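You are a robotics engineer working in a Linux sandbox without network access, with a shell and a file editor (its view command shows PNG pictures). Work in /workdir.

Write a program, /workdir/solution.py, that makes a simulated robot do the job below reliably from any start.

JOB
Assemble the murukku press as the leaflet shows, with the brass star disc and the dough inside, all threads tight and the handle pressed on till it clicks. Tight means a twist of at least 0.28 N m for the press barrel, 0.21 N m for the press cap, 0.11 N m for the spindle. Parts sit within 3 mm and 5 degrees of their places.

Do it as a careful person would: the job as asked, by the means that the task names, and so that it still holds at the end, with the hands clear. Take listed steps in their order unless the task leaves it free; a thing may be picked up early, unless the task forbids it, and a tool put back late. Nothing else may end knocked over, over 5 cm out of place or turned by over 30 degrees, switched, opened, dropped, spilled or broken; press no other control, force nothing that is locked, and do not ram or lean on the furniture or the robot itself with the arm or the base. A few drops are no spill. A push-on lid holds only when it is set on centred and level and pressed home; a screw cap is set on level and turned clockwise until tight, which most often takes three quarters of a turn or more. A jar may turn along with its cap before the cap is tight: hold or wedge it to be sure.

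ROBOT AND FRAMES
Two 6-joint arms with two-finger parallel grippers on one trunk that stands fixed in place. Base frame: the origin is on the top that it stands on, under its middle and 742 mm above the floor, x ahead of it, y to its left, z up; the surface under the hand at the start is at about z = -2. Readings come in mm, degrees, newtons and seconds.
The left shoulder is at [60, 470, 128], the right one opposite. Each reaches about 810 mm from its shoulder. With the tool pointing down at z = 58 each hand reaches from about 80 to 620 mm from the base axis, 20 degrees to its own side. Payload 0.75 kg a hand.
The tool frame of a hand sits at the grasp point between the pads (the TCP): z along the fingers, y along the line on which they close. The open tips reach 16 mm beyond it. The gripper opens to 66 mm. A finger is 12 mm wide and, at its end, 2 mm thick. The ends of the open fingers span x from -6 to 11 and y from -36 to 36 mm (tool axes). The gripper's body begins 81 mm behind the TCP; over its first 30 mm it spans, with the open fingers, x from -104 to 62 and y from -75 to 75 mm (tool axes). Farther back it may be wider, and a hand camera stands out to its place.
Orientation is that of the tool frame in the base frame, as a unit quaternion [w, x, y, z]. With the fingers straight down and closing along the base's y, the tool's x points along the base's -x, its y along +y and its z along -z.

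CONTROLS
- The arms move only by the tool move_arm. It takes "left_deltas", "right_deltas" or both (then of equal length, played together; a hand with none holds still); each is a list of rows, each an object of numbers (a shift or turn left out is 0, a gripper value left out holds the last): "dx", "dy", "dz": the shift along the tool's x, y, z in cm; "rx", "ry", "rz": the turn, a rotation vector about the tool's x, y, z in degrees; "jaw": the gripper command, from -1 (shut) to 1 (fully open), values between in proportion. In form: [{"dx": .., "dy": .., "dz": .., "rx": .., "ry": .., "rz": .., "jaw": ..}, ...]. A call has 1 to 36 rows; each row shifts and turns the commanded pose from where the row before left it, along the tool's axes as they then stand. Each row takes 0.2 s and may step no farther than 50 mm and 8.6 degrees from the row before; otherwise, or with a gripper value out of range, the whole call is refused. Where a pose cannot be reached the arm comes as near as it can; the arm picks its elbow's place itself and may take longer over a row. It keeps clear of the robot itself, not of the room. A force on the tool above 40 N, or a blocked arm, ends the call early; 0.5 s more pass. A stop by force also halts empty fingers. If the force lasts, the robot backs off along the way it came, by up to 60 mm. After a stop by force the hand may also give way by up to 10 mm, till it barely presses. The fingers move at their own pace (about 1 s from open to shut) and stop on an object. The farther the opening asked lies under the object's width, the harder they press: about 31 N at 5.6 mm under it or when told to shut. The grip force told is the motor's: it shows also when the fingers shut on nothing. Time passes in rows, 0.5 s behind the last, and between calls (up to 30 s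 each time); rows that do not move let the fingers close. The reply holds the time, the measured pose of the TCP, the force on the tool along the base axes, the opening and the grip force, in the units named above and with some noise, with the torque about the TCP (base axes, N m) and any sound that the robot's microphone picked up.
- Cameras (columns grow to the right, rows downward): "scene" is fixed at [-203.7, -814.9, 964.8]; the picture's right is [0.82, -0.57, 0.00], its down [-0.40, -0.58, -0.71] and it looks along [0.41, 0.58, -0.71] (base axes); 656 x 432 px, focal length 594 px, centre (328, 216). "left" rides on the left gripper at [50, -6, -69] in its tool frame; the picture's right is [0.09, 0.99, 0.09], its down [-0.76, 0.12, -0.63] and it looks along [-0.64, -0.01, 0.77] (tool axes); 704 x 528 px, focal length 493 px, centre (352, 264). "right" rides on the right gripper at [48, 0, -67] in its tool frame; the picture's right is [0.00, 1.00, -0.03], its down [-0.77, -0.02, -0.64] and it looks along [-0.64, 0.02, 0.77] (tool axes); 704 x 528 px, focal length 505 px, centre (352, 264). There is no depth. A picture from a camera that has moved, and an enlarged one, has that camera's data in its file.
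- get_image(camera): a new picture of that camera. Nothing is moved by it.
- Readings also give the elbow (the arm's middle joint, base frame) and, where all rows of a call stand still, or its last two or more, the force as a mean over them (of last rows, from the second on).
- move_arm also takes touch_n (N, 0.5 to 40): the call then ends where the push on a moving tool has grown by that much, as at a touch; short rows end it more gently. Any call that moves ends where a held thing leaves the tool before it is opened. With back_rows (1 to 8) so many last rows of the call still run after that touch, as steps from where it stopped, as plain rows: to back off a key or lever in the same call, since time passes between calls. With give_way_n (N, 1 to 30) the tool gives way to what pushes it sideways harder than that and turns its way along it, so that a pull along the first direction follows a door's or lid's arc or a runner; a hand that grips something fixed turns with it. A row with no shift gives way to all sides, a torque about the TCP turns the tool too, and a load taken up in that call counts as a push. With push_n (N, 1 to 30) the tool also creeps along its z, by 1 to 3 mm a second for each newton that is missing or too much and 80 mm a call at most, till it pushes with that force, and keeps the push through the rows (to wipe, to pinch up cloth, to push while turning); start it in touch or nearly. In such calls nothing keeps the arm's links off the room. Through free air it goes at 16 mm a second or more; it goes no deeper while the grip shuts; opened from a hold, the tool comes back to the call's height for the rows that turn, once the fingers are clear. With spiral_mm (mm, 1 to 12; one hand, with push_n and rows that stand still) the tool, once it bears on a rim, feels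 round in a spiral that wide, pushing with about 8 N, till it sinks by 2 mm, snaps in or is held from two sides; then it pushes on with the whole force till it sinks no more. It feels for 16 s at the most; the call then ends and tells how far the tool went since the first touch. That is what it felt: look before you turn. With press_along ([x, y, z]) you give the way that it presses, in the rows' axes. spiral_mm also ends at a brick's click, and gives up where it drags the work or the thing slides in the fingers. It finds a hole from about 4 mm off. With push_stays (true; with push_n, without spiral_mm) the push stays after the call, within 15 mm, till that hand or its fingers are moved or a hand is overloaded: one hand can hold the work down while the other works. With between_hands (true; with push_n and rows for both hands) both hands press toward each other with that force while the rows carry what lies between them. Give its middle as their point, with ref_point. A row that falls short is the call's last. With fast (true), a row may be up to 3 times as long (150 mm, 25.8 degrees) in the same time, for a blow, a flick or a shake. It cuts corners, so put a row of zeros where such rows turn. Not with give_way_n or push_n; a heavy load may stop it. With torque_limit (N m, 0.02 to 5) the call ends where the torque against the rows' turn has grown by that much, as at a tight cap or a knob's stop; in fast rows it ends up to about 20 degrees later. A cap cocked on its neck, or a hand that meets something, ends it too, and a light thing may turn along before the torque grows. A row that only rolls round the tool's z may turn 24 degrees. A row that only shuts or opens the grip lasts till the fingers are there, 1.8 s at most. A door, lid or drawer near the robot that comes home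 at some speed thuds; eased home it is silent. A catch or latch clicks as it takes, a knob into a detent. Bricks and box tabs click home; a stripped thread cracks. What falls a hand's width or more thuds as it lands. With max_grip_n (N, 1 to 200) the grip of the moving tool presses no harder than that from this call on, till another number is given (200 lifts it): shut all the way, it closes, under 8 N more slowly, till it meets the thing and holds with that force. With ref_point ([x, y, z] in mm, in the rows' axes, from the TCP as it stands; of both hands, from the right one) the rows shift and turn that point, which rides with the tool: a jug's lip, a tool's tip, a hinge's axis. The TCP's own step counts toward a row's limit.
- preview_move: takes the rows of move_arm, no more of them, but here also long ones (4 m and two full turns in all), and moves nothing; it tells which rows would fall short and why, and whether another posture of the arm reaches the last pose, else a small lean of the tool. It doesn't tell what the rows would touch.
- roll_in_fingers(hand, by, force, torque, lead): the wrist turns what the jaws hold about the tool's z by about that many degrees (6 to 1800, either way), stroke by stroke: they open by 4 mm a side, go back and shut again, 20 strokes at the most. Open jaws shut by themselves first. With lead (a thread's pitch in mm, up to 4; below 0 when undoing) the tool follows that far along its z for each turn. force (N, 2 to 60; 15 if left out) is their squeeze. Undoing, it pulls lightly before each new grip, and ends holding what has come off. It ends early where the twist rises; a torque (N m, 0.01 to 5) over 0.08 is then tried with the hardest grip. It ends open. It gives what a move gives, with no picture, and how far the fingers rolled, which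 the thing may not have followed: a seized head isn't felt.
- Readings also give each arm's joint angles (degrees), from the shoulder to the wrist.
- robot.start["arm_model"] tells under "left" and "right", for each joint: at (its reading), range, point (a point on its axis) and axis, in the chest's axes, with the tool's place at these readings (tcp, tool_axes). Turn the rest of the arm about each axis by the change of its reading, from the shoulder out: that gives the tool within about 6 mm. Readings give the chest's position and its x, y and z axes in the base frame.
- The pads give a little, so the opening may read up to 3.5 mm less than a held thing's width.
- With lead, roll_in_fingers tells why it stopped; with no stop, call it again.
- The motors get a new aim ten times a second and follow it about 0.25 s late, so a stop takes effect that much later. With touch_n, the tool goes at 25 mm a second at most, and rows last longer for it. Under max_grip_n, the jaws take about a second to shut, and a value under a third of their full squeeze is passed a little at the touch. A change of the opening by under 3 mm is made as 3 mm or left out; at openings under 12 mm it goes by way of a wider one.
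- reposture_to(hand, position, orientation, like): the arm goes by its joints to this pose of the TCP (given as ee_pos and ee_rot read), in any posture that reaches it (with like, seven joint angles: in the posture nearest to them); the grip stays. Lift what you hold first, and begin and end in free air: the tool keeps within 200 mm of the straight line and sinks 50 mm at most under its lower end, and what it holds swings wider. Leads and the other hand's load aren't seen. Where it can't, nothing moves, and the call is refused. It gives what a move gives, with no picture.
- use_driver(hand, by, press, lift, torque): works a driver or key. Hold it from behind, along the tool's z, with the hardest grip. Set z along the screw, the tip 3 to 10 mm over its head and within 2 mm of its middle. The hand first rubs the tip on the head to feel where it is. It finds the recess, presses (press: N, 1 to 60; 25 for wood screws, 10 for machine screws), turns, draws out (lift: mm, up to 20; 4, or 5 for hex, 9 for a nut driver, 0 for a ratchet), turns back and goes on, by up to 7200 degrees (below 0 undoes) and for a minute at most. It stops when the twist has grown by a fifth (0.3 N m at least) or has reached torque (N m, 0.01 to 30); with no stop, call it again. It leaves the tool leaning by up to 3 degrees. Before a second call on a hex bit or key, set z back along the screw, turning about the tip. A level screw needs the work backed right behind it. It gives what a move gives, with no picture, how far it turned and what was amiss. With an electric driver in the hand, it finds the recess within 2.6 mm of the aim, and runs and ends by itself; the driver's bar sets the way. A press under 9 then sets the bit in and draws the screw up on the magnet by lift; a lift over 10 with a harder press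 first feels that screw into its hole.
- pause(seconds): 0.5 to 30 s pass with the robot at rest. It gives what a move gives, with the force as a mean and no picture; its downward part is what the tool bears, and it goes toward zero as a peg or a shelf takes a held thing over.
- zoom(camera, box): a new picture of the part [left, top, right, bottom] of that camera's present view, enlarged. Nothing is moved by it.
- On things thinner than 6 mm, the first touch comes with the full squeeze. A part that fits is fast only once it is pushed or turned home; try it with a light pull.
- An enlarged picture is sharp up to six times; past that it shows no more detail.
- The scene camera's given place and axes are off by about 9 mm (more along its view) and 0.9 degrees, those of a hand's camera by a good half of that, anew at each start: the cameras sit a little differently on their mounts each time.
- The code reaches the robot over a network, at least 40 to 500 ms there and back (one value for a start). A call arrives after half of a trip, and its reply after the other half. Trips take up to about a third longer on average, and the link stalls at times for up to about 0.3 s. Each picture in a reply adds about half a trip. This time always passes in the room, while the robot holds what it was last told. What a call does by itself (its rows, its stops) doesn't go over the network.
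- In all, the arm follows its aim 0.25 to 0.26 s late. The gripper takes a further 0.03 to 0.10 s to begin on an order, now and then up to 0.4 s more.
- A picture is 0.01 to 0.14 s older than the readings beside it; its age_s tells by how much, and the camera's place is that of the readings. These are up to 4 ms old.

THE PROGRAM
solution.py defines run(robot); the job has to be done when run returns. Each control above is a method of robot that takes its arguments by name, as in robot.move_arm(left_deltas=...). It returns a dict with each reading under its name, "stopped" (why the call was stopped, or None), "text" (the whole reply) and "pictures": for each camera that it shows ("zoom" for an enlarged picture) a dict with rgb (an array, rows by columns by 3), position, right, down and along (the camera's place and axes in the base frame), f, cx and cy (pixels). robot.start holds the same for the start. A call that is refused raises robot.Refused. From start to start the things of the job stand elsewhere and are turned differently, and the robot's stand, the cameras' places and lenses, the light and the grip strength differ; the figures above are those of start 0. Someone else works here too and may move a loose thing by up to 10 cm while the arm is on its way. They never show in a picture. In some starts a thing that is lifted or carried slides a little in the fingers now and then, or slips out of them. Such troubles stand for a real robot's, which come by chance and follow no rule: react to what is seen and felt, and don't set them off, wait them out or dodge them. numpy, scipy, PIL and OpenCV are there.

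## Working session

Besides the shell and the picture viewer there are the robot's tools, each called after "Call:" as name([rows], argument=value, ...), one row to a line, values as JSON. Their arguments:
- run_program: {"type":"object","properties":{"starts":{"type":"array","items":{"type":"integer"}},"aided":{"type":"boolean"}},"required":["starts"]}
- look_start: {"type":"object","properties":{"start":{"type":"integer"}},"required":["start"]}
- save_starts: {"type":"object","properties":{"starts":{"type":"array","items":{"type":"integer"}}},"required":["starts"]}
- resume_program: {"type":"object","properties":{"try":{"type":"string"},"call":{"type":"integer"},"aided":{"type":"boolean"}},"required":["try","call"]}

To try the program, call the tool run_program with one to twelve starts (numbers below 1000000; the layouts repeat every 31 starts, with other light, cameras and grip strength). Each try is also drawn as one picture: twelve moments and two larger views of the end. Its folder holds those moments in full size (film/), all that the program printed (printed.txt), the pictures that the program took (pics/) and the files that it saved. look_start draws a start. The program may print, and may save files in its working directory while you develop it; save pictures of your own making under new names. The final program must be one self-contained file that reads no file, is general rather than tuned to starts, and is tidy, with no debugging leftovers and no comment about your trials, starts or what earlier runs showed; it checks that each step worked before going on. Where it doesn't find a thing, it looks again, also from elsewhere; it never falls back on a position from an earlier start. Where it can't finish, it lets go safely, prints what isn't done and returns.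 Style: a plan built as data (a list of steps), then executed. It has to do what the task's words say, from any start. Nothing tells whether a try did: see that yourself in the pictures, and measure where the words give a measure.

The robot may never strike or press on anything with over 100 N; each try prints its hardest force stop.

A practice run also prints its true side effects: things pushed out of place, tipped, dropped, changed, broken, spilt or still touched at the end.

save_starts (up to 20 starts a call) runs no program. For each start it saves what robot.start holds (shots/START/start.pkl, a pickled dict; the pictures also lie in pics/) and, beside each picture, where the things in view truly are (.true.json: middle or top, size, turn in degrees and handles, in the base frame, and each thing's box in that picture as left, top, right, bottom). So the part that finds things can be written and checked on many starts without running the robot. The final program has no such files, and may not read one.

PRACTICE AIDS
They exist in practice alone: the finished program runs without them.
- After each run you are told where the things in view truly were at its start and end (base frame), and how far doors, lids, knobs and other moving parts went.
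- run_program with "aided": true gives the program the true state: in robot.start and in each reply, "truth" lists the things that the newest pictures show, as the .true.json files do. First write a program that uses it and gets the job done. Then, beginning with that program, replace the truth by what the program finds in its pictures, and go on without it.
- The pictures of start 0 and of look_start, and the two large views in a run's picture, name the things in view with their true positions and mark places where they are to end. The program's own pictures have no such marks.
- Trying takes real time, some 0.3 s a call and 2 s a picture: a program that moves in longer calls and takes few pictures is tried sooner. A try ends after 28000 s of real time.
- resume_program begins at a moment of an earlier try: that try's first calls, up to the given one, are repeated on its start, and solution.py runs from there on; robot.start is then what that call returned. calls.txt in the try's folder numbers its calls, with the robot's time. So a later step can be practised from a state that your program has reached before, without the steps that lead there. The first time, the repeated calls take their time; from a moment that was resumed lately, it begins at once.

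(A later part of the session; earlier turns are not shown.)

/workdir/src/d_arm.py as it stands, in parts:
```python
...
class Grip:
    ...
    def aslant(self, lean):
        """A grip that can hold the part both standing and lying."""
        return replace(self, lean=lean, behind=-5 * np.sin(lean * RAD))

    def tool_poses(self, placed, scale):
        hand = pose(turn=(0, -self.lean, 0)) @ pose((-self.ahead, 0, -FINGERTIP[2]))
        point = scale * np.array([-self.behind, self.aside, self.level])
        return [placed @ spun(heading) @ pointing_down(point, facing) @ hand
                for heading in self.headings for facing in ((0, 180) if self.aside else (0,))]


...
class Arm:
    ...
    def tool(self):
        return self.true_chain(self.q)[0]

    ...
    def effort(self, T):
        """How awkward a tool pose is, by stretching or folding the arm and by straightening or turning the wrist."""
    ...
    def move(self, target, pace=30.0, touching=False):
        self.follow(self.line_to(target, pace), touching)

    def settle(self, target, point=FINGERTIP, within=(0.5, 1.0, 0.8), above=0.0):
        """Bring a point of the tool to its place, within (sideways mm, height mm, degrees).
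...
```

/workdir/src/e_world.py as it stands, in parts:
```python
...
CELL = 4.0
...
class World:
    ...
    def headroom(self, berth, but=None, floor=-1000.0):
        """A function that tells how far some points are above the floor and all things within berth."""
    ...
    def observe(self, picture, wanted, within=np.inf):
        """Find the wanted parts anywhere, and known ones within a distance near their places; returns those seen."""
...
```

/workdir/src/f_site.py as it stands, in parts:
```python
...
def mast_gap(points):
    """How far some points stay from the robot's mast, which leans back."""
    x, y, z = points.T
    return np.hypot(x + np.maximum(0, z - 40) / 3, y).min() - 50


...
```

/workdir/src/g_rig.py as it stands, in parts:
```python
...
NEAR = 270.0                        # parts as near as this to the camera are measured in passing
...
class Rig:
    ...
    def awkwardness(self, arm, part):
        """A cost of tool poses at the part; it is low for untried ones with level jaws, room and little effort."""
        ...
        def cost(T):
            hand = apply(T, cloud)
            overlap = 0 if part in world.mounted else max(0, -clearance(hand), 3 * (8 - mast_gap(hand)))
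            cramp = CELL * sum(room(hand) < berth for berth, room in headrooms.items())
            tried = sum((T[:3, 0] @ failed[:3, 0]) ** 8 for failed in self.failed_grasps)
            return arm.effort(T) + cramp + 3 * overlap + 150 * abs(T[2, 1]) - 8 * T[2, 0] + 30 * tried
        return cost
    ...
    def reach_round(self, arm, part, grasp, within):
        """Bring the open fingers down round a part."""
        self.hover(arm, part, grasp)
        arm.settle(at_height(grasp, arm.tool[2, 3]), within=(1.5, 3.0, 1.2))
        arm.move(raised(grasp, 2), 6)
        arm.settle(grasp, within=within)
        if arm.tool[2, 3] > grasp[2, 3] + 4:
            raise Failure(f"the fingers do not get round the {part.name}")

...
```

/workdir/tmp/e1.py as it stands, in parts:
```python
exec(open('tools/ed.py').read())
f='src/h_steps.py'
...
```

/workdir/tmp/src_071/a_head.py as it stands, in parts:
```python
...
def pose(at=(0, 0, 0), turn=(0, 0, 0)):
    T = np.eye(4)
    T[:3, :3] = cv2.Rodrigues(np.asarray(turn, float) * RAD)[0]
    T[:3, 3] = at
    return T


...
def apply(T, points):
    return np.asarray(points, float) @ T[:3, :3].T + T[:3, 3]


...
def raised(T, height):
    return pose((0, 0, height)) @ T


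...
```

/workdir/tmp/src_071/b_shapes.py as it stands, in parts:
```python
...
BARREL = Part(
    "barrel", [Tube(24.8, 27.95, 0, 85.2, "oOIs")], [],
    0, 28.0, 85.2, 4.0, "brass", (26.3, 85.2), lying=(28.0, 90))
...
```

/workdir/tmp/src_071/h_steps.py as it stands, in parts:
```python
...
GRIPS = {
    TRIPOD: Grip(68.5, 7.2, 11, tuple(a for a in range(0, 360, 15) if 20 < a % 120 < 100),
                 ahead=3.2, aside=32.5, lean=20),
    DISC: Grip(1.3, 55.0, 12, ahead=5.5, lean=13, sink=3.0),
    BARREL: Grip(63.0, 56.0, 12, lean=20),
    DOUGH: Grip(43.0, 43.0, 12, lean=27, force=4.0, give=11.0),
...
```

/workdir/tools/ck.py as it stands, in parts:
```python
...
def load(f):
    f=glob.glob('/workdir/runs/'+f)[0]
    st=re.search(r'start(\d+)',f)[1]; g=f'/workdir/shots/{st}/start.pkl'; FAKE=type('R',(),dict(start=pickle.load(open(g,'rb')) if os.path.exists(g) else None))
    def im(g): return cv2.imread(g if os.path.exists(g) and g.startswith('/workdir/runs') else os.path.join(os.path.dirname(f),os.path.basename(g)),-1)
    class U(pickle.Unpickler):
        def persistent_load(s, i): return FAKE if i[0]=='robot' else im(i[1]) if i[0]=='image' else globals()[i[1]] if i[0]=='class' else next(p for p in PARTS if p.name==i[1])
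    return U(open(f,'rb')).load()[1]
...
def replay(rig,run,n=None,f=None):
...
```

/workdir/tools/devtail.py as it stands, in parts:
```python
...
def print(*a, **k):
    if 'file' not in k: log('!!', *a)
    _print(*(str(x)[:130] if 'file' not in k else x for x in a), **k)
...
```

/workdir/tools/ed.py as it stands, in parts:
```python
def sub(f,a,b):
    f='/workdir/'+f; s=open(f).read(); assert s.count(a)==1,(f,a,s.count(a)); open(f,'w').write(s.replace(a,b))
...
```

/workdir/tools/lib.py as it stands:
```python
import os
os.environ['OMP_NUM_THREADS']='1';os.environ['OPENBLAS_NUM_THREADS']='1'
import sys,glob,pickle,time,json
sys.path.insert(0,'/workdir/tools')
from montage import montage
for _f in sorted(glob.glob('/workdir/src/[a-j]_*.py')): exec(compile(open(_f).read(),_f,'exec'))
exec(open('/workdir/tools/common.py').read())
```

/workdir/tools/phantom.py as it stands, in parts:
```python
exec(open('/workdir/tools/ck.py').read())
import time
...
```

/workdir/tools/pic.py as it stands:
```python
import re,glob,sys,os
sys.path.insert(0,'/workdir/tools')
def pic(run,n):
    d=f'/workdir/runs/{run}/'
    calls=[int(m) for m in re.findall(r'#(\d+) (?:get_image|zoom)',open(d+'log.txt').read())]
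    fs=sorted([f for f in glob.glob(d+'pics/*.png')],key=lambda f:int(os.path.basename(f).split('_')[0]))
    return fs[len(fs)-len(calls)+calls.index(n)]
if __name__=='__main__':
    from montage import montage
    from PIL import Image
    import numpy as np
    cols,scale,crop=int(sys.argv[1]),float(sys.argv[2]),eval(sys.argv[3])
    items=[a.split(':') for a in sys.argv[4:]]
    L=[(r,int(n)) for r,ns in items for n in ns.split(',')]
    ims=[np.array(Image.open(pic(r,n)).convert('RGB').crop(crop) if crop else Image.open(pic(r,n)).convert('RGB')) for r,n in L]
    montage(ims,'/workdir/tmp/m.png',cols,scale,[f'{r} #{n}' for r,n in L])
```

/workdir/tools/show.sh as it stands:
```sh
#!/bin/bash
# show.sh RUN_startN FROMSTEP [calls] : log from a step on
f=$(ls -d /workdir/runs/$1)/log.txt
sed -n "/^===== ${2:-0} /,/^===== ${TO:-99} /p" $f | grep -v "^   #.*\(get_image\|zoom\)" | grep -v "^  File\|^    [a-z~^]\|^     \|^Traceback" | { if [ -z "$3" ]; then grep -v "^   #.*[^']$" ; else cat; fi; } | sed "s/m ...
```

```bash
cd /workdir && awk '/MISSED barrel 163/,/#200 /' runs/074_start136/log.txt | cut -c1-200; W=170 tools/show.sh 074_start131 9 | grep -v "settled\|seen" | head -20
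```

```text
  MISSED barrel 163
== checkpoint miss 163 real 477 s
   #164 t375 move_a {'left_deltas': 8} p[143.3, 97.3, 165.5] F[-0.3, -1.6, -8.2] M[-0.35, -0.14, 0.03] o66.1 g0.1  ['head pan, tilt: [10.4, 54.7]']
   #165 t377 move_a {'left_deltas': 7} p[121.8, 187.4, 168.1] F[3.4, -11.8, -0.2] M[-0.35, -0.08, 0.0] o66.1 g0.1  ['head pan, tilt: [10.4, 54.7]']
   #166 get_image {'camera': 'left'} 
  seen barrel:0.94/1.0 | cost 142.4 s 1.075 table -3.0 new ['barrel'] slack [ 0. -0.  0. -0. -0. -0.] 13.7s
   #167 t392 move_a {'left_deltas': 2, 'max_grip_n': 200.0} p[121.8, 187.5, 168.1] F[3.8, -12.4, 0.8] M[-0.35, -0.09, -0.02] o66.1 g0.1  ['head pan, tilt: [10.4, 54.7]']
   #168 t396 move_a {'left_deltas': 13} p[156.5, 179.7, 101.3] F[-4.6, 10.2, -2.4] M[-0.3, -0.18, 0.02] o66.1 g0.0  ['head pan, tilt: [10.4, 54.7]']
   #169 get_image {'camera': 'left'} 
  seen barrel:0.89/1.0 | cost 143.1 s 1.075 table -3.0 new [] slack [-0.05 -0.07 -0.04 -0.01  0.01 -0.01] 0.2s
   #170 t400 move_a {'left_deltas': 11} p[154.1, 109.8, 95.0] F[-2.1, 17.1, -0.4] M[-0.44, 0.04, -0.01] o66.1 g0.1  ['head pan, tilt: [10.4, 54.7]']
   #171 get_image {'camera': 'left'} 
  settled 0 calls, miss [ 0.13  0.5  -0.02 -0.07  0.37  0.35] sag [-0.11  0.7   0.57  0.1  -0.14  0.08]
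  MOVED press tripod [127.0, -104.0, 36.0] [127.0, -107.0, 36.0] 0
  MOVED star disc [126.0, -85.0, 68.0] [126.0, -88.0, 68.0] 0
   #172 t403 move_a {'left_deltas': 13} p[156.6, 103.5, 56.3] F[2.2, 12.3, 35.1] M[-5.32, 1.02, -0.37] o66.1 g0.1  ['head pan, tilt: [10.4, 54.7]']
   #173 t404 move_a {'left_deltas': 2} p[157.0, 103.5, 56.2] F[-0.3, 4.0, -0.8] M[-0.39, -0.05, -0.08] o66.1 g0.1 STOP:stopped in row 2 (left hand): the force on the tool passed its limit at 59 N (the
!! set the barrel into the ring: stopped in row 2 (left hand): the force on the tool passed its limit at 59 N (the readings are from after the stop); the commanded pose is now the measured one
   #174 t405 move_a {'left_deltas': 2} p[157.1, 103.0, 55.8] F[1.1, 5.0, 7.3] M[-1.0, 0.34, -0.09] o66.1 g0.2  ['head pan, tilt: [10.4, 54.7]', 'stops so far: 1, the hardest at 59 N']
   #175 t406 move_a {'left_deltas': 2, 'max_grip_n': 200.0} p[157.1, 103.0, 55.8] F[0.6, 4.0, 6.6] M[-0.85, 0.31, -0.14] o66.1 g0.0  ['head pan, tilt: [10.4, 54.7]', 'stops so far: 1, the hardest at 5
   #176 t410 move_a {'left_deltas': 14} p[154.4, 180.3, 99.5] F[4.0, -12.5, 0.0] M[0.41, 0.04, -0.09] o66.1 g0.1  ['head pan, tilt: [10.4, 54.7]', 'stops so far: 1, the hardest at 59 N']
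   #177 get_image {'camera': 'left'} 
  seen barrel:0.88/1.0 | cost 143.9 s 1.075 table -3.0 new [] slack [ 0.04 -0.08  0.01 -0.01 -0.    0.01] 0.2s
   #178 t414 move_a {'left_deltas': 10} p[155.5, 108.0, 87.7] F[-2.0, 16.7, -0.6] M[-0.43, 0.04, -0.01] o66.1 g0.1  ['head pan, tilt: [10.4, 54.7]', 'stops so far: 1, the hardest at 59 N']
   #179 get_image {'camera': 'left'} 
   #180 t415 move_a {'left_deltas': 2} p[152.9, 110.2, 86.2] F[3.1, -16.9, -0.5] M[0.35, 0.12, 0.11] o66.1 g0.1  ['head pan, tilt: [10.4, 54.7]', 'stops so far: 1, the hardest at 59 N']
   #181 t416 move_a {'left_deltas': 2} p[153.2, 109.4, 87.0] F[-0.2, -2.2, -6.0] M[0.22, 0.06, 0.05] o66.1 g0.1  ['head pan, tilt: [10.4, 54.7]', 'stops so far: 1, the hardest at 59 N']
  settled 2 calls, miss [-0.49  0.05 -0.51  1.02 -0.   -0.33] sag [-0.07 -0.28  0.24  0.04  0.22  0.03]
   #182 t419 move_a {'left_deltas': 11} p[156.1, 103.5, 54.6] F[1.9, 8.8, 37.1] M[-6.05, 0.97, -0.61] o66.1 g0.1  ['head pan, tilt: [10.4, 54.7]', 'stops so far: 1, the hardest at 59 N']
   #183 t420 move_a {'left_deltas': 2} p[156.2, 103.6, 54.7] F[1.3, 1.8, -1.3] M[-0.25, -0.08, -0.04] o66.1 g0.0 STOP:stopped in row 2 (left hand): the force on the tool passed its limit at 48 N (the 
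!! set the barrel into the ring: stopped in row 2 (left hand): the force on the tool passed its limit at 48 N (the readings are from after the stop); the commanded pose is now the measured one
   #184 t421 move_a {'left_deltas': 2} p[156.1, 103.6, 54.6] F[-0.7, 13.3, 16.3] M[-2.4, 0.51, -0.4] o66.1 g0.1  ['head pan, tilt: [10.4, 54.7]', 'stops so far: 2, the hardest at 59 N']
   #185 t422 move_a {'left_deltas': 2, 'max_grip_n': 200.0} p[156.1, 103.5, 54.6] F[-0.9, 12.4, 17.1] M[-2.29, 0.51, -0.37] o66.1 g0.0  ['head pan, tilt: [10.4, 54.7]', 'stops so far: 2, the hardest a
   #186 t426 move_a {'left_deltas': 14} p[154.3, 182.0, 92.0] F[3.2, -12.8, -1.0] M[0.34, 0.03, -0.11] o66.1 g0.0  ['head pan, tilt: [10.4, 54.7]', 'stops so far: 2, the hardest at 59 N']
   #187 get_image {'camera': 'left'} 
  seen barrel:0.92/1.0 | cost 143.6 s 1.075 table -3.0 new [] slack [ 0.12 -0.06  0.04 -0.01 -0.01  0.  ] 0.2s
   #188 t430 move_a {'left_deltas': 11} p[153.5, 108.0, 85.8] F[-1.9, 17.5, -0.8] M[-0.43, 0.03, 0.04] o66.1 g0.1  ['head pan, tilt: [10.4, 54.7]', 'stops so far: 2, the hardest at 59 N']
   #189 get_image {'camera': 'left'} 
  settled 0 calls, miss [-0.08 -1.43  0.21  0.9  -0.47  0.37] sag [-0.03 -0.2  -0.07  0.04  0.36 -0.12]
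   #190 t433 move_a {'left_deltas': 11} p[156.8, 106.5, 54.8] F[1.5, 15.9, 36.1] M[-5.95, 1.02, -0.68] o66.1 g0.1  ['head pan, tilt: [10.4, 54.7]', 'stops so far: 2, the hardest at 59 N']
   #191 t434 move_a {'left_deltas': 2} p[156.8, 107.0, 54.5] F[-1.5, 8.2, -1.3] M[-0.38, -0.02, -0.02] o66.1 g0.1 STOP:stopped in row 2 (left hand): the force on the tool passed its limit at 54 N (the
!! set the barrel into the ring: stopped in row 2 (left hand): the force on the tool passed its limit at 54 N (the readings are from after the stop); the commanded pose is now the measured one
   #192 t434 move_a {'left_deltas': 2} p[156.6, 107.0, 54.2] F[-0.7, 17.3, 15.9] M[-2.36, 0.47, -0.5] o66.1 g0.1  ['head pan, tilt: [10.4, 54.7]', 'stops so far: 3, the hardest at 59 N']
   #193 t436 move_a {'left_deltas': 2, 'max_grip_n': 200.0} p[156.6, 107.0, 54.2] F[-1.0, 18.2, 14.8] M[-2.22, 0.43, -0.43] o66.1 g0.1  ['head pan, tilt: [10.4, 54.7]', 'stops so far: 3, the hardest a
   #194 t440 move_a {'left_deltas': 14} p[153.6, 179.1, 92.7] F[4.2, -13.5, -0.4] M[0.4, 0.05, -0.11] o66.1 g0.1  ['head pan, tilt: [10.4, 54.7]', 'stops so far: 3, the hardest at 59 N']
   #195 get_image {'camera': 'left'} 
  seen barrel:0.89/1.0 | cost 145.2 s 1.075 table -3.0 new [] slack [ 0.02 -0.02 -0.05  0.   -0.   -0.01] 0.2s
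   #196 t447 move_a {'left_deltas': 27} p[160.7, 133.2, 77.0] F[3.3, -6.4, 1.7] M[0.04, -0.05, -0.06] o66.1 g0.0  ['head pan, tilt: [10.4, 54.7]', 'stops so far: 3, the hardest at 59 N']
   #197 get_image {'camera': 'left'} 
  settled 0 calls, miss [ 0.67 -0.03  0.03 -0.09  0.2   0.4 ] sag [ 0.01 -0.79  0.05  0.43  0.03 -0.67]
   #198 t450 move_a {'left_deltas': 9} p[159.3, 135.3, 28.1] F[-1.8, 0.7, 5.1] M[0.01, -0.18, 0.04] o66.1 g0.0  ['head pan, tilt: [10.4, 54.7]', 'stops so far: 3, the hardest at 59 N']
   #199 t450 move_a {'left_deltas': 2} p[160.2, 134.2, 33.1] F[6.4, -10.3, -5.4] M[0.01, 0.34, -0.18] o66.1 g0.1  ['head pan, tilt: [10.4, 54.7]', 'stops so far: 3, the hardest at 59 N']
  settled 1 calls, miss [-0.43  0.52 -0.33  0.4   0.15 -0.12] sag [ 0.04 -0.35 -0.01 -0.12  0.07  0.29]
   #200 t452 move_a {'left_deltas': 2, 'max_grip_n': 200.0} p[160.2, 134.4, 33.2] F[3.1, -8.4, -1.6] M[-0.07, 0.06, 0.04] o59.2 g31.0  ['head pan, tilt: [10.4, 54.7]', 'stops so far: 3, the hardest at
===== 9 set the spindle into the cap
SABOTAGE spindle 9 [253.04 -174.89 46.64] lies [238.0, -294.0, 9.0] 84
!! set the spindle into the cap: sabotage
 MISSED spindle 570
!! set the spindle into the cap: stopped in row 2 (right hand): the force on the tool passed its limit at 44 N (the readings are from after the stop); the commanded pose 
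 MOVED spindle [238.0, -293.0, 9.0] [238.0, -286.0, 9.0] 84
!! set the spindle into the cap: stopped in row 2 (right hand): the force on the tool passed its limit at 40 N (the readings are from after the stop); the commanded pose 
 MOVED spindle [238.0, -286.0, 9.0] [238.0, -280.0, 9.0] 84
 LOAD spindle foot [-66.3 -.12 42.45] lean [51.98 .01] moved [-.33 -.1 -.4 ] q .9 .9 2 vs truth (([2.96, -4.1 , .84]), 2)
 DIP 4.9 [-.5 -1.1 -4.25]
 LOAD spindle foot [1.5 -.97 86.18] lean [0.81 .98] moved [0.63 -.34 -3.47] q .8 .89 4 vs truth (([2.26, -4.49, 5.45]), 1)
 LOAD spindle foot [1.27 -.99 87.28] lean [0.62 .93] moved [-.23 -.02 1.09] q .77 .85 253 vs truth (([3.97, -1.78, 3.67]), 1)
 LOAD spindle foot [0.53 -.42 91.56] lean [0.28 .43] moved [-.75 .57 4.29] q .78 .86 3 vs truth (([2.86, -2.83, 1.27]), 1)
 DRIFT [0.16 .71] [0.79] offset [-.16 -2.59 2.87]
 LOAD spindle foot [0.56 -.36 91.5 ] lean [0.28 .39] moved [0.03 .06 -.06] q .85 .85 253 vs truth (([3.27, -2.28, .96]), 0)
 DRIFT [0.04 .81] [0.77] offset [-.17 -1.35 6.56]
 DIP 10.2 [-.4 -.83 -6.37]
 TURNIN 310 [0.89 1.9 -4.26]
 LOAD spindle foot [2.53 .33 91.34] lean [-1.22 .05] moved [1.96 .69 -.16] q .89 .89 2 vs truth (([3.36, -2.64, .44]), 1)
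 DRIFT [0.01 2.76] [0.88] offset [-.31 -1.16 -3.96]
```

```bash
cd /workdir && cat > tmp/t1.py <<'E'
exec(open('/workdir/tools/ck.py').read())
run='074_start136'
rig=load(run+'/ck_0163*'); W=rig.world
for n in (166,169): W.observe(replay(rig,run,n),[BARREL],NEAR)
arm=rig.left; seen=W.current[BARREL]; print(seen.at,seen.pose[:3,2])
cost=rig.awkwardness(arm,BARREL); cl=W.headroom(CELL,but=BARREL,floor=W.table)
for lean in (50,-50,-65,90,-90,125,-125):
    P=GRIPS[BARREL].aslant(lean).tool_poses(seen.pose,W.scale); T=min(P,key=cost)
    print(lean,round(cost(T)),'effort',round(arm.effort(T)),'clear',round(cl(apply(T,arm.cloud))),'mast',round(mast_gap(apply(T,arm.cloud))),T[:3,3].round(),T[:3,2].round(2),T[:3,0].round(2))
E
python tmp/t1.py; grep -n "def hand_cloud" -A22 src/*.py | cut -d- -f3-
```

```text
[166.56 191.29  26.48] [-0.13 -0.99  0.  ]
50 11 effort 0 clear 22 mast 15 [156. 112.  33.] [ 0.1   0.63 -0.77] [0.09 0.76 0.64]
-50 84 effort 7 clear 6 mast 63 [161. 115.  35.] [-0.28  0.68 -0.67] [-0.41 -0.72 -0.56]
-65 82 effort 7 clear 7 mast 85 [162. 119.  36.] [-0.38  0.47 -0.8 ] [-0.32 -0.87 -0.37]
90 4 effort 1 clear 24 mast 47 [157. 122.  37.] [ 0.02 -0.01 -1.  ] [ 0.13  0.99 -0.  ]
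-90 42 effort 7 clear 16 mast 99 [160. 126.  37.] [-0.24  0.03 -0.97] [-0.13 -0.99  0.  ]
125 13 effort 5 clear 21 mast 106 [158. 131.  37.] [-0.06 -0.57 -0.82] [ 0.12  0.81 -0.58]
-125 4 effort 5 clear 22 mast 125 [159. 135.  34.] [-0.06 -0.57 -0.82] [-0.12 -0.81  0.58]
src/b_shapes.py:237:def hand_cloud(opening):
    """Points on the underside of the fingers, the camera and the gripper's body, in the tool frame."""
    fingers = [finger_section(opening, side, back) for side in (1, -1) for back in range(0, 97, 12)]
    camera = product(np.linspace(25, 80, 4), np.linspace(-31, 31, 4), [-44])
    body = product(np.linspace(-104, 62, 9), np.linspace(-75, 75, 8), [-81])
    return np.concatenate([*fingers, list(camera), list(body)])
```

```bash
cd /workdir && python - <<'E'
exec(open('tools/ed.py').read())
sub('src/b_shapes.py','''    """Points on the underside of the fingers, the camera and the gripper's body, in the tool frame."""''','''    """Points on the fingers, the camera and the gripper's body, in the tool frame."""''')
sub('src/b_shapes.py','''    return np.concatenate([*fingers, list(camera), list(body)])''','''    flank = product([-104], np.linspace(-75, 75, 8), [-101, -121])
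    return np.concatenate([*fingers, list(camera), list(body), list(flank)])''')
E
python tools/build.py dev script=dev/drop3.py; python tmp/t1.py; grep -n "hand_cloud\|\.cloud" src/*.py | cut -c1-150; awk '/MISSED spindle 570/,/#600 /' runs/074_start131/log.txt | cut -c1-150
```

```text
{}
[166.56 191.29  26.48] [-0.13 -0.99  0.  ]
50 80 effort 0 clear -19 mast 15 [156. 112.  33.] [ 0.1   0.63 -0.77] [0.09 0.76 0.64]
-50 84 effort 7 clear 6 mast 63 [161. 115.  35.] [-0.28  0.68 -0.67] [-0.41 -0.72 -0.56]
-65 82 effort 7 clear 7 mast 85 [162. 119.  36.] [-0.38  0.47 -0.8 ] [-0.32 -0.87 -0.37]
90 4 effort 1 clear 24 mast 47 [157. 122.  37.] [ 0.02 -0.01 -1.  ] [ 0.13  0.99 -0.  ]
-90 42 effort 7 clear 16 mast 99 [160. 126.  37.] [-0.24  0.03 -0.97] [-0.13 -0.99  0.  ]
125 13 effort 5 clear 21 mast 106 [158. 131.  37.] [-0.06 -0.57 -0.82] [ 0.12  0.81 -0.58]
-125 4 effort 5 clear 22 mast 125 [159. 135.  34.] [-0.06 -0.57 -0.82] [-0.12 -0.81  0.58]
src/b_shapes.py:237:def hand_cloud(opening):
src/d_arm.py:67:        return apply(self.pose, self.scale * self.part.cloud)
src/d_arm.py:142:        return np.concatenate([hand_cloud(self.opening)] + ([self.load.cloud] if self.load else []))
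src/d_arm.py:412:            picture.block(apply(self.tool, self.load.cloud))
src/e_world.py:88:            apply(placement.pose @ spun(turn), self.scale * part.cloud)
src/g_rig.py:54:        cloud, droop = arm.cloud, arm.load.grip.aside / 2 if arm.load else 0
src/g_rig.py:76:            frame.block(apply(arm.tool, arm.load.cloud))
src/g_rig.py:132:        world, cloud = self.world, arm.cloud
src/g_rig.py:197:        hand = apply(self.grasp_pose(arm, part, grip), arm.cloud)
src/g_rig.py:250:        return tilt_of(T) > MOST_LEVEL and apply(T, hand_cloud(arm.opening))[:, 2].min() > self.world.table - 5
  MISSED spindle 570
   #571 t1124 move_a {'right_deltas': 8} p[246.3, -171.9, 169.2] F[0.6, 2.4, -9.0] M[0.24, -0.23, -0.01] o44.4 g0.0  
   #572 t1126 move_a {'right_deltas': 8} p[186.3, -263.4, 170.7] F[7.9, 9.4, 1.9] M[0.25, -0.06, -0.06] o44.4 g0.0  
   #573 get_image {'camera': 'right'} 
  seen spindle:0.86/1.0 handle:0.89/0.9 | cost 581.5 s 1.028 table -5.6 new ['spindle', 'handle'] slack [-0.   -0.    0.02 -0.   -0.    0.  ] 25.0s
   #574 t1152 move_a {'right_deltas': 2, 'max_grip_n': 200.0} p[186.3, -263.4, 170.7] F[7.0, 8.6, 0.8] M[0.26, -0.06, -0.01] o44.4 g0.1  
   #575 t1157 move_a {'right_deltas': 19} p[204.0, -313.4, 58.0] F[9.1, 9.7, -3.0] M[0.14, -0.19, 0.0] o44.4 g0.1  
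   #576 get_image {'camera': 'right'} 
  seen spindle:0.86/1.0 handle:0.93/0.9 | cost 587.0 s 1.028 table -5.6 new [] slack [-0.01 -0.03 -0.05 -0.    0.01 -0.02] 1.1s
   #577 t1165 move_a {'right_deltas': 23} p[201.8, -305.2, 53.0] F[2.2, 11.8, -2.8] M[-0.2, 0.0, -0.23] o44.4 g0.1  
   #578 get_image {'camera': 'right'} 
  settled 0 calls, miss [-0.09  0.58 -0.01  0.31  0.05 -0.08] sag [-0.06  0.56  0.37  0.06 -0.09 -0.01]
   #579 t1167 move_a {'right_deltas': 8} p[205.6, -303.1, 26.3] F[-8.9, -7.0, 30.9] M[-0.96, -0.28, -0.41] o45.1 g2.8  
   #580 t1168 move_a {'right_deltas': 2} p[205.9, -303.5, 26.0] F[-3.3, -0.4, 4.3] M[-0.09, 0.02, 0.05] o44.9 g1.1 STOP:stopped in row 2 (right hand):
!! set the spindle into the cap: stopped in row 2 (right hand): the force on the tool passed its limit at 44 N (the readings are from after the stop);
   #581 t1170 move_a {'right_deltas': 2} p[206.0, -303.6, 26.0] F[-3.2, -3.7, 4.3] M[-0.35, -0.18, -0.06] o44.9 g1.4  ['stops so far: 1, the hardest a
   #582 t1171 move_a {'right_deltas': 2, 'max_grip_n': 200.0} p[206.1, -303.7, 26.0] F[-3.9, -4.6, 4.1] M[-0.39, -0.14, -0.06] o44.9 g1.5  ['stops so 
   #583 t1177 move_a {'right_deltas': 26} p[204.0, -311.2, 58.0] F[6.7, 7.9, -1.2] M[-0.13, 0.01, 0.1] o44.4 g0.1  ['stops so far: 1, the hardest at 4
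   #584 get_image {'camera': 'right'} 
  seen spindle:0.78/1.0 handle:0.92/0.9 | cost 603.6 s 1.028 table -5.6 new ['handle'] slack [ 0.09 -0.6  -0.26 -0.05 -0.    0.  ] 3.2s
   #585 t1187 move_a {'right_deltas': 24} p[201.7, -302.7, 56.9] F[2.4, 12.5, -3.5] M[-0.22, -0.02, -0.28] o44.4 g0.1  ['stops so far: 1, the hardest 
   #586 get_image {'camera': 'right'} 
   #587 t1188 move_a {'right_deltas': 2} p[200.8, -303.5, 57.0] F[0.3, 11.9, -4.1] M[-0.24, -0.19, -0.11] o44.4 g0.0  ['stops so far: 1, the hardest a
   #588 t1189 move_a {'right_deltas': 2} p[200.8, -305.3, 56.0] F[-0.7, 10.9, -1.9] M[-0.24, -0.07, -0.21] o44.4 g0.1  ['stops so far: 1, the hardest 
  settled 2 calls, miss [-0.16 -0.34 -0.98  0.35  0.02  0.65] sag [-0.29 -0.24  0.21  0.24 -0.22 -0.25]
   #589 t1192 move_a {'right_deltas': 9} p[203.0, -304.7, 23.3] F[-8.8, -3.9, 29.8] M[-0.94, -0.32, -0.39] o45.6 g4.2  ['stops so far: 1, the hardest 
  MOVED spindle [238.0, -293.0, 9.0] [238.0, -286.0, 9.0] 84
   #590 t1193 move_a {'right_deltas': 2} p[204.3, -304.2, 23.4] F[-0.8, 6.5, 3.2] M[-0.13, -0.02, -0.06] o45.1 g2.2 STOP:stopped in row 2 (right hand)
!! set the spindle into the cap: stopped in row 2 (right hand): the force on the tool passed its limit at 40 N (the readings are from after the stop);
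   #591 t1194 move_a {'right_deltas': 2} p[204.4, -304.0, 23.2] F[-4.9, 5.9, 11.5] M[-0.73, -0.19, -0.36] o45.6 g3.4  ['stops so far: 2, the hardest a
   #592 t1195 move_a {'right_deltas': 2, 'max_grip_n': 200.0} p[204.4, -304.0, 23.3] F[-4.3, 7.0, 11.8] M[-0.73, -0.23, -0.36] o45.6 g3.7  ['stops so 
  MOVED spindle [238.0, -286.0, 9.0] [238.0, -280.0, 9.0] 84
   #593 t1202 move_a {'right_deltas': 27} p[201.5, -313.4, 54.6] F[4.7, 5.9, -0.2] M[-0.16, 0.08, 0.09] o44.4 g0.0  ['stops so far: 2, the hardest at 
   #594 get_image {'camera': 'right'} 
  seen spindle:0.82/0.8 handle:0.97/0.8 | cost 605.8 s 1.028 table -5.6 new ['spindle', 'handle'] slack [ 0.  0.  0. -0. -0. -0.] 3.9s
   #595 t1207 move_a {'right_deltas': 2, 'max_grip_n': 200.0} p[201.5, -313.4, 54.6] F[3.9, 4.3, 0.2] M[-0.14, 0.03, 0.1] o44.4 g0.0  ['stops so far: 
   #596 t1209 move_a {'right_deltas': 4} p[203.1, -293.0, 52.9] F[-5.7, -7.3, -1.1] M[0.13, -0.07, -0.04] o44.4 g0.1  ['stops so far: 2, the hardest a
   #597 get_image {'camera': 'right'} 
  seen spindle:0.73/1.0 handle:0.89/1.0 | cost 612.8 s 1.028 table -5.6 new [] slack [ 0.13  0.06 -0.1   0.01 -0.02  0.03] 1.4s
   #598 t1215 move_a {'right_deltas': 13} p[204.1, -281.2, 59.0] F[2.6, 9.8, -0.9] M[-0.25, 0.06, -0.1] o44.4 g0.1  ['stops so far: 2, the hardest at 
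   #599 get_image {'camera': 'right'} 
   #600 t1216 move_a {'right_deltas': 2} p[204.1, -282.1, 58.2] F[3.1, 9.9, -1.6] M[-0.25, 0.13, -0.13] o44.4 g0.1  ['stops so far: 2, the hardest at 
```

```bash
cd /workdir && python - <<'E'
exec(open('tools/ed.py').read())
sub('src/g_rig.py','''max(0, -clearance(hand), 3 * (8 - mast_gap(hand)))''','''max(0, -clearance(hand), 2 * (8 - mast_gap(hand)))''')
sub('src/g_rig.py','''cramp + 3 * overlap''','''cramp + 5 * overlap''')
sub('src/g_rig.py','''        arm.move(raised(grasp, 2), 6)
        arm.settle(grasp, within=within)
''','''        arm.move(raised(grasp, 2), 6)
        if arm.tool[2, 3] < grasp[2, 3] + 12:
            arm.settle(grasp, within=within)
''')
E
cat src/d_arm.py
```

```text
# ---------------------------------------------------------------------- arms

JOINTS = [0, 1, 3, 4, 5, 6]                                     # the readings that are real joints
FRICTION_LAG = np.array([0.10, 0.9, 0.45, 0.15, 0.25, 0.15])    # how far each joint trails its aim
JERK = np.array([0.03, 0.08, 0.06, 0.25, 0.3, 0.15])            # how far each joint may miss a small step
STIFFNESS = np.array([0.75, 4.6, 4.0, 1.36, 0.65, 0.24])        # N m per degree
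SHOULDER, ELBOW, ROLL = np.eye(6)[[1, 2, 5]]
ROLL_RANGE = 171.0
MOST_LEVEL = 110.0  # the least angle between the fingers and straight up
ELBOW_ROOM = 85.0   # how far the elbow may swing out behind the shoulder, where a wall may be
SPAN = 535.0        # from shoulder to wrist; beyond it the joints' friction reads as a force near the robot's limit
# Expected size of an arm's errors: joint offsets, base shift and tilt, camera shift and turn.
ERROR_SPREAD = np.array([1.5, 0.5, 0.6, 3, 3, 3, 5, 5, 2, 0.25, 0.25, 0.3, 0.2, 0.3, 0.2, 0.2, 0.2])


@dataclass(frozen=True)
class Grip:
    """How a part is held; lengths on the part are at scale 1."""
    level: float                            # height of the fingers' ends on the part
    width: float
    spare: float                            # how much wider the fingers open round it
    headings: tuple = range(0, 360, 15)     # those that suit the part's shape
    ahead: float = 2.5                      # place of the part's axis along the tool's x
    aside: float = 0.0                      # how far beside its axis the part is taken
    behind: float = 0.0                     # and how far short of it
    lean: float = 0.0                       # how far the fingers point ahead, for more reach
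    sink: float = 0.0                       # how much lower the fingers go, unless they touch down
    force: float = 200.0
    give: float = 3.5                       # how much narrower it may read when it is squeezed

    def opening(self, scale):
        return min(FULL_OPENING, scale * self.width + self.spare)

    def fits(self, opening, scale):
        return scale * self.width - self.give < opening < 1.15 * scale * self.width + 1

    def aslant(self, lean):
        """A grip that can hold the part both standing and lying."""
        return replace(self, lean=lean, behind=-5 * np.sin(lean * RAD))

    def tool_poses(self, placed, scale):
        hand = pose(turn=(0, -self.lean, 0)) @ pose((-self.ahead, 0, -FINGERTIP[2]))
        point = scale * np.array([-self.behind, self.aside, self.level])
        return [placed @ spun(heading) @ pointing_down(point, facing) @ hand
                for heading in self.headings for facing in ((0, 180) if self.aside else (0,))]


@dataclass(eq=False)
class Load:
    """A part in the fingers."""
    part: Part
    grip: Grip
    scale: float
    pose: np.ndarray        # in the tool frame
    doubtful: bool = False  # whether it may sit otherwise than that

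    @property
    def foot(self):
        return self.pose[:3, 3]

    @property
    def middle(self):
        return apply(self.pose, self.scale * self.part.height / 2 * UP)

    @property
    def cloud(self):
        return apply(self.pose, self.scale * self.part.cloud)

    def shape(self, opening):
        """What the part looks like between fingers this far apart."""
        if self.part is DOUGH:
            across, squash = self.pose[1, :3], 1 - opening / (self.scale * self.grip.width)
            return replace(DOUGH, warp=np.eye(3) - np.clip(squash, 0, 0.3) * np.outer(across, across))
        return AS_HELD.get(self.part, self.part)

    def tool_for(self, at, heading):
        """The tool pose that holds the part upright at this point."""
        T = inverse(self.pose)
        return pose(at) @ spun(heading - heading_of(T)) @ T


class Arm:
    """One arm: its calibrated kinematics, and moves that make up for its soft joints."""

    def __init__(self, robot, side):
        self.robot, self.side = robot, side
        model = robot.start["arm_model"][side]
        chest = np.array(robot.start["chest position"], float)
        self.home = np.array(model["at"], float)[JOINTS]
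        self.limits = np.array(model["range"], float)[JOINTS]
        self.hinges = np.array(model["point"], float)[JOINTS] + chest
        self.axes = unit(np.array(model["axis"], float)[JOINTS])
        self.home_pose = pose_from_axes(model["tcp"] + chest, model["tool_axes"])
        self.shoulder = self.hinges[1]
        self.wrist = apply(inverse(self.home_pose), self.hinges[4])
        self.handedness = np.sign(self.axes[5] @ self.home_pose[:3, 2])
        self.errors = np.zeros(len(ERROR_SPREAD))
        self.aim = self.home.copy()     # the joint angles last commanded
        self.commanded = self.home_pose
        self.sag = np.zeros(6)          # how far each joint rests beside its aim
        self.lag = FRICTION_LAG.copy()
        self.stuck = np.zeros(6, bool)
        self.drive = np.zeros(6)        # the way that each joint was last driven
        self.load = None
        self.clicked = False
        self.take_readings(robot.start)
        self.first_picture = Picture(robot.start["pictures"][side])
        self.mount = inverse(self.tool) @ self.first_picture.camera

    # kinematics

    def chain(self, q):
        """Tool pose, hinge axes and hinge points at the joint angles q."""
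        T, axes, hinges = np.eye(4), [], []
        for axis, hinge, angle in zip(self.axes, self.hinges, q - self.home):
            axes.append(T[:3, :3] @ axis)
            hinges.append(apply(T, hinge))
            turn = pose(turn=axis * angle)
            turn[:3, 3] = hinge - turn[:3, :3] @ hinge
            T = T @ turn
        return T @ self.home_pose, np.array(axes), np.array(hinges)

    def true_chain(self, q):
        """The same for readings q, corrected by the calibration."""
        foot = self.hinges[0]
        base = pose(foot + self.errors[6:9], (*self.errors[9:11], 0)) @ pose(-foot)
        T, axes, hinges = self.chain(q + self.errors[:6])
        return base @ T, axes @ base[:3, :3].T, apply(base, hinges)

    @property
    def tool(self):
        return self.true_chain(self.q)[0]

    @property
    def rolled(self):
        """How far the wrist stands turned clockwise, seen from above."""
        return self.handedness * self.q[5]

    @property
    def cloud(self):
        """Points on the hand and its load, in the tool frame."""
        return np.concatenate([hand_cloud(self.opening)] + ([self.load.cloud] if self.load else []))

    @property
    def camera_mount(self):
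        return pose(FINGERTIP + self.errors[11:14], self.errors[14:17]) @ pose(-FINGERTIP) @ self.mount

    def camera_at(self, q):
        """The camera's pose, and how it is nudged by each of the arm's errors."""
        tool, axes, hinges = self.true_chain(q)
        camera = tool @ self.camera_mount
        eye, tool_axes = camera[:3, 3], tool[:3, :3].T
        return camera, np.hstack([
            hinge_steps(axes, hinges, eye), slide_steps(np.eye(3)), hinge_steps(np.eye(3)[:2], hinges[0], eye),
            slide_steps(tool_axes), hinge_steps(tool_axes, apply(tool, FINGERTIP), eye)])

    def span(self, T):
        return np.linalg.norm(apply(T, self.wrist) - self.shoulder)

    def elbow_out(self, T):
        """How far the elbow stands behind the shoulder at this tool pose."""
        (upper, fore), span = np.linalg.norm(self.hinges[[1, 4]] - self.hinges[2], axis=1), self.span(T)
        spread = np.arccos(min(1, (upper ** 2 + span ** 2 - fore ** 2) / (2 * upper * span)))
        return upper * np.sin(spread - np.arccos((apply(T, self.wrist) - self.shoulder)[2] / span))

    def eased(self, target):
        """The target, leaned about the fingertips as far as the arm needs to be neither stretched nor folded."""
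        axis = toward(self.outward(target[:3, 3]) + (90 if self.span(target) < SPAN else -90))
        for lean in range(45):
            T = nudged(target @ pose(FINGERTIP), np.r_[0, 0, 0, lean * axis]) @ pose(-FINGERTIP)
            if self.span(T) < SPAN and self.elbow_out(T) < ELBOW_ROOM or tilt_of(T) < min(135, tilt_of(target) - 0.5):
                break
        return T

    def joints_for(self, target, q=None):
        """Readings at which the tool truly is at target; None if it is out of reach."""
        if q is None:
            out = self.outward(target[:3, 3])
            q = np.array([out * self.axes[0][2], 15, 80, 0, 85, self.handedness * wrapped(out - heading_of(target))])
        for _ in range(25):
            T, axes, hinges = self.true_chain(q)
            miss = difference(target, T)
            if abs(miss).max() < 1e-3:
                inside = np.all(q > self.limits[:, 0] + (2, 2, 12, 2, 2, 2)) and np.all(q < self.limits[:, 1] - 1.5)
                return q if inside else None
            step = np.linalg.lstsq(hinge_steps(axes, hinges, T[:3, 3]), miss, rcond=None)[0]
            q = q + step * min(1, 20 / abs(step).max())
        return None

    def reaches(self, target):
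        return self.joints_for(target) is not None

    def reach_with(self, T):
        """How far from the shoulder the origin may lie for this tool pose, which heads along x."""
        ahead, _, height = apply(T, self.wrist)
        return np.sqrt(SPAN ** 2 - (height - self.shoulder[2]) ** 2) - ahead

    def effort(self, T):
        """How awkward a tool pose is, by stretching or folding the arm and by straightening or turning the wrist."""
        q = self.joints_for(T)
        if q is None or abs(q[5]) > ROLL_RANGE - 20 or tilt_of(T) < MOST_LEVEL:
            return np.inf
        elbow = self.elbow_out(T)
        excess = [self.span(T) + 15 - SPAN, elbow, elbow + 15 - ELBOW_ROOM, 20 - q[4], q[4] - 110]
        return np.maximum(0, excess) @ (0.5, 0.1, 1, 2, 5) + abs(q[5] - self.q[5]) / 50 + abs(q[5]) / 40

    def outward(self, point):
        """The heading at which the wrist is unrolled above this point."""
        return bearing(point - self.shoulder)

    # readings

    def take_readings(self, reply):
        self.reply = reply
        w, x, y, z = self.reading("ee_rot")
        told = pose(self.reading("ee_pos"), Rotation.from_quat([x, y, z, w]).as_rotvec(degrees=True))
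        q = self.reading("joint angles")[JOINTS]
        T, axes, hinges = self.chain(q)
        trust = np.array([0.5, 0.5, 0.5, 0.8, 0.8, 0.8])
        rows = np.r_[hinge_steps(axes, hinges, T[:3, 3]) * trust[:, None], np.eye(6)]
        self.q = q + np.linalg.lstsq(rows, np.r_[difference(told, T) * trust, np.zeros(6)], rcond=None)[0]
        self.opening = float(self.reading("opening"))
        self.clicked |= bool(re.search(r"heard:.*(snap|click)", reply["text"]))
        return reply

    def reading(self, name):
        return np.array(self.reply[f"{self.side}_{name}"], float)

    # moves

    def send(self, rows, **options):
        """Play rows; if they are stopped or fall short, the hand's present pose becomes the commanded one."""
        reply = self.take_readings(self.robot.move_arm(**{f"{self.side}_deltas": rows}, **options))
        fell_short = "out of reach" in reply["text"]
        if fell_short:
            with suppress(self.robot.Refused):
                self.robot.reposture_to(hand=self.side, position=self.reading("ee_pos").tolist(),
                                        orientation=self.reading("ee_rot").tolist(),
                                        like=self.reading("joint angles").tolist())
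        if fell_short or reply["stopped"]:
            self.aim, self.commanded, self.drive = self.q.copy(), self.chain(self.q)[0], np.zeros(6)
            raise Stopped(reply["stopped"] or f"the {self.side} hand has fallen short")

    def command(self, aims):
        """Send the joints these aims, one after the other."""
        rows = []
        for aim in aims:
            goal = self.chain(aim)[0]
            step = difference(inverse(self.commanded) @ goal, np.eye(4))
            count = int(max(np.linalg.norm(step[:3]) / 48, np.linalg.norm(step[3:]) / 8.4)) + 1
            for left in range(count, 0, -1):
                rows.append(self.row(difference(inverse(self.commanded) @ goal, np.eye(4)) / left))
        self.aim = aims[-1]
        for first in range(0, len(rows), 36):
            self.send(rows[first:first + 36])

    def row(self, step):
        """A row for this step in the tool's axes, rounded as the robot rounds it."""
        values = np.round(np.r_[step[:3] / 10, step[3:]], 2)
        self.commanded = self.commanded @ pose(values[:3] * 10, values[3:])
        return dict(zip(("dx", "dy", "dz", "rx", "ry", "rz"), map(float, values)))

    def follow(self, poses, touching=False):
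        """Take the tool through the poses, each joint's aim leading it by its friction lag."""
        path = [self.q]
        for T in poses:
            path.append(self.joints_for(T, path[-1]))
            if path[-1] is None:
                raise Failure(f"the {self.side} hand cannot reach {np.round(T[:3, 3])}")
        aims = []
        for last, q in zip(path, path[1:]):
            self.drive = np.clip(self.drive + (q - last) / 0.1, -1, 1)
            count = int(abs(q[2] - last[2]) / np.interp(q[2], (50, 80), (3, 10))) + 1
            aims.extend(np.linspace(last, q, count + 1)[1:] - self.sag + self.drive * self.lag)
        self.command(aims)
        if not touching:
            self.learn(0.8 * np.clip(path[-1] - self.q, -3, 3))

    def learn(self, short):
        """From now on lead the joints by so much more, as long as they keep their direction."""
        lag = np.clip(self.lag + 0.5 * short * self.drive, 0.6 * FRICTION_LAG, 1.6 * FRICTION_LAG)
        self.sag -= short - (lag - self.lag) * self.drive
        self.lag = lag

    def line_to(self, target, pace):
        """Poses along a straight move, pace mm apart, turned as the joints' own way there turns the tool."""
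        start, goal = self.tool[:3, 3], self.joints_for(target)
        if goal is None:
            raise Failure(f"the {self.side} hand cannot reach {np.round(target[:3, 3])}")

        def passing(share):
            T = self.true_chain(self.q + share * (goal - self.q))[0]
            return pose(start + share * (target[:3, 3] - start) - T[:3, 3]) @ T

        rate = 10 * difference(passing(0.55), passing(0.45))
        count = int(max(np.linalg.norm(rate[:3]) / pace, np.linalg.norm(rate[3:]) / 7)) + 1
        shares = np.cumsum(np.r_[0.4, np.ones(count - 1), 0.4, 0.2])
        return [passing(share) for share in shares / shares[-1]]

    def move(self, target, pace=30.0, touching=False):
        self.follow(self.line_to(target, pace), touching)

    def settle(self, target, point=FINGERTIP, within=(0.5, 1.0, 0.8), above=0.0):
        """Bring a point of the tool to its place, within (sideways mm, height mm, degrees).

        With above, it stays that much higher, where the shoulder alone would swing it to its place.
        """
        care = 1 / np.array([within[0], within[0], within[1], within[2], within[2], 2.0])
        held_up = 0
        for attempt in range(25):
            T, axes, hinges = self.true_chain(self.q)
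            rates = hinge_steps(axes, hinges, apply(T, point))
            beside_swing = np.diag(care)
            beside_swing[:2, 2] = -care[:2] * rates[:2, 1] / rates[2, 1]
            miss = beside_swing @ difference(target @ pose(point), T @ pose(point))
            miss[2] += care[2] * above
            if max(np.hypot(*miss[:2]), abs(miss[2]), np.hypot(*miss[3:5])) < max(1, attempt / 10):
                return
            held_up = held_up + 1 if miss[2] < -1 - 1.5 * care[2] else 0
            if held_up > 3 or np.any(abs(self.aim + self.sag - self.q) > 2 * FRICTION_LAG + 3 / STIFFNESS.clip(2)):
                break
            self.jog(self.fewest_joints_step(beside_swing @ rates, miss))
        self.relax()

    def jog(self, step):
        """Move some joints a little; one that turns back first takes up its lag."""
        before, way = self.q, np.sign(step)
        drive = np.where(way, way, self.drive.clip(-0.7, 0.7))
        stride = np.where(self.stuck, way * np.maximum(abs(step) / 2, 0.2 * FRICTION_LAG), 0.8 * step)
        change = (drive - self.drive) * self.lag + stride
        self.drive = drive
        self.command([self.aim + change / 2, self.aim + change])
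        self.stuck = (self.q - before) * way < np.minimum(0.06, abs(step) / 2)
        self.learn(0.7 * (self.aim - self.q + self.sag - drive * self.lag) * abs(way) * ~self.stuck)

    @staticmethod
    def fewest_joints_step(rates, miss):
        """A joint step that cancels miss; joints move in jerks, so it spares those it can."""
        jerk = np.square(rates * JERK).sum(0)
        best = np.inf, None
        for used in product((False, True), repeat=6):
            used = np.array(used)
            step = np.zeros(6)
            step[used] = np.linalg.lstsq(rates[:, used], miss, rcond=None)[0]
            left = np.square(rates @ step - miss).sum()
            if left < max(0.6, 0.2 * miss @ miss):
                best = min(best, (left + jerk[used].sum(), step), key=lambda option: option[0])
        return best[1]

    def dip(self, point, depth, force):
        """Lower a point of the tool by the shoulder alone, the elbow braced against what it meets."""
        lever = flat_distance(apply(self.tool, point), self.shoulder)
        drive = SHOULDER + 0.5 * ELBOW
        braced = self.aim + (drive - self.drive) * self.lag
        self.drive = drive
        swing = depth / lever / RAD + force * lever / 1000 / STIFFNESS[1]
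        self.command([(self.aim + braced) / 2,
                      *(braced + angle * SHOULDER for angle in np.linspace(0, swing, int(abs(swing) / 0.2) + 2))])

    def lift(self, height):
        """Raise the tool by at least this much, by the shoulder alone."""
        goal = self.tool[2, 3] + height
        self.relax()
        for _ in range(6):
            if self.tool[2, 3] < goal:
                self.jog(-0.7 * SHOULDER)

    def pressing(self, force):
        """How far the aims of shoulder and elbow have to lead for the tool to press down with force."""
        T, axes, hinges = self.true_chain(self.q)
        torques = np.cross(axes, (T[:3, 3] - hinges) / 1000) @ (-force * UP)
        return (torques / STIFFNESS + np.sign(torques) * self.lag) * (SHOULDER + ELBOW)

    def relax(self):
        """Stop pressing on anything."""
        self.drive = np.zeros(6)
        self.command([self.q - self.sag] * 2)

    def roll(self, angle, pace):
        """Turn the wrist alone, clockwise as seen from above."""
        if not angle:
            return
        count = int(abs(angle) / pace) + 1
        rows = [self.row(np.r_[np.zeros(5), angle / count]) for _ in range(count)]
        self.aim = self.aim + self.handedness * count * rows[0]["rz"] * ROLL
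        self.drive[5] = self.handedness * np.sign(angle)
        self.send(rows)

    def twist(self, seconds=0.0):
        """The wrist's clockwise torque, friction included, as last read or after a pause."""
        if seconds:
            self.take_readings(self.robot.pause(seconds=seconds))
        return -float(self.reading("ft_torque") @ self.chain(self.q)[0][:3, 2])

    def set_opening(self, opening, force=200.0):
        """Move the fingers, and wait until they are there or squeeze something."""
        jaw = float(np.clip(2 * opening / FULL_OPENING - 1, -1, 1))
        for _ in range(5):
            with suppress(Stopped):
                self.send([{"jaw": jaw}, {"jaw": jaw}], max_grip_n=force)
            squeezing = self.opening > opening and self.reading("grip_force") > min(10, 0.7 * force)
            if squeezing or abs(self.opening - opening) < 3:
                return

    # the camera

    def look(self):
        """A new picture, in which the load is measured and masked out."""
        picture = self.adopt(Picture(self.robot.get_image(camera=self.side)["pictures"][self.side]), self.q)
        if self.load:
            self.measure_load(picture)
            picture.block(apply(self.tool, self.load.cloud))
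        return picture

    def adopt(self, picture, q):
        """Give a picture the camera's pose at the readings q, and mask the fingers out."""
        picture.arm, picture.q, picture.slack = self, q.copy(), np.zeros(6)
        picture.camera, picture.blocked = self.camera_at(q)[0], np.zeros_like(picture.blocked)
        fingers = picture.camera @ inverse(self.mount)
        for side in (1, -1):
            picture.block(apply(fingers, np.r_[finger_section(self.opening, side, 0),
                                               finger_section(self.opening, side, 60)]))
        return picture

    def measure_load(self, picture):
        """Refit the load's pose in the fingers."""
        load, spread = self.load, (2, 0.6, 2, 2, 2, 5)
        shape = load.shape(self.opening)
        camera, picture.camera = picture.camera, self.camera_mount
        fine = 0.7 * picture.pixels_per_mm(apply(load.pose, load.scale * shape.height * UP))
        best = fit_outline(picture, shape.outline, load.pose, load.scale, spread, [fine] * 4)
        for cant, swing, ahead, down in product((0, 8, -8), (0, 7, -7, 14, -14, 21, -21), (0, 5, -5), (0, 5, -5, 10)):
            slide = pose(FINGERTIP + (ahead, 0, down), (cant, swing, 0)) @ pose(-FINGERTIP)
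            fit = fit_part(picture, shape, slide @ load.pose, load.scale, spread)
            to_beat = max(best.quality + 0.03 if best else 0, 0.78 if cant or swing else 0)
            if fit and fit.quality > to_beat:
                best = fit
            if best and best.quality > SURE_FIT:
                break
        picture.camera = camera
        load.doubtful = not best or best.quality < 0.68 - load.part.faint / 2
        if not load.doubtful:
            load.pose = best.pose
```

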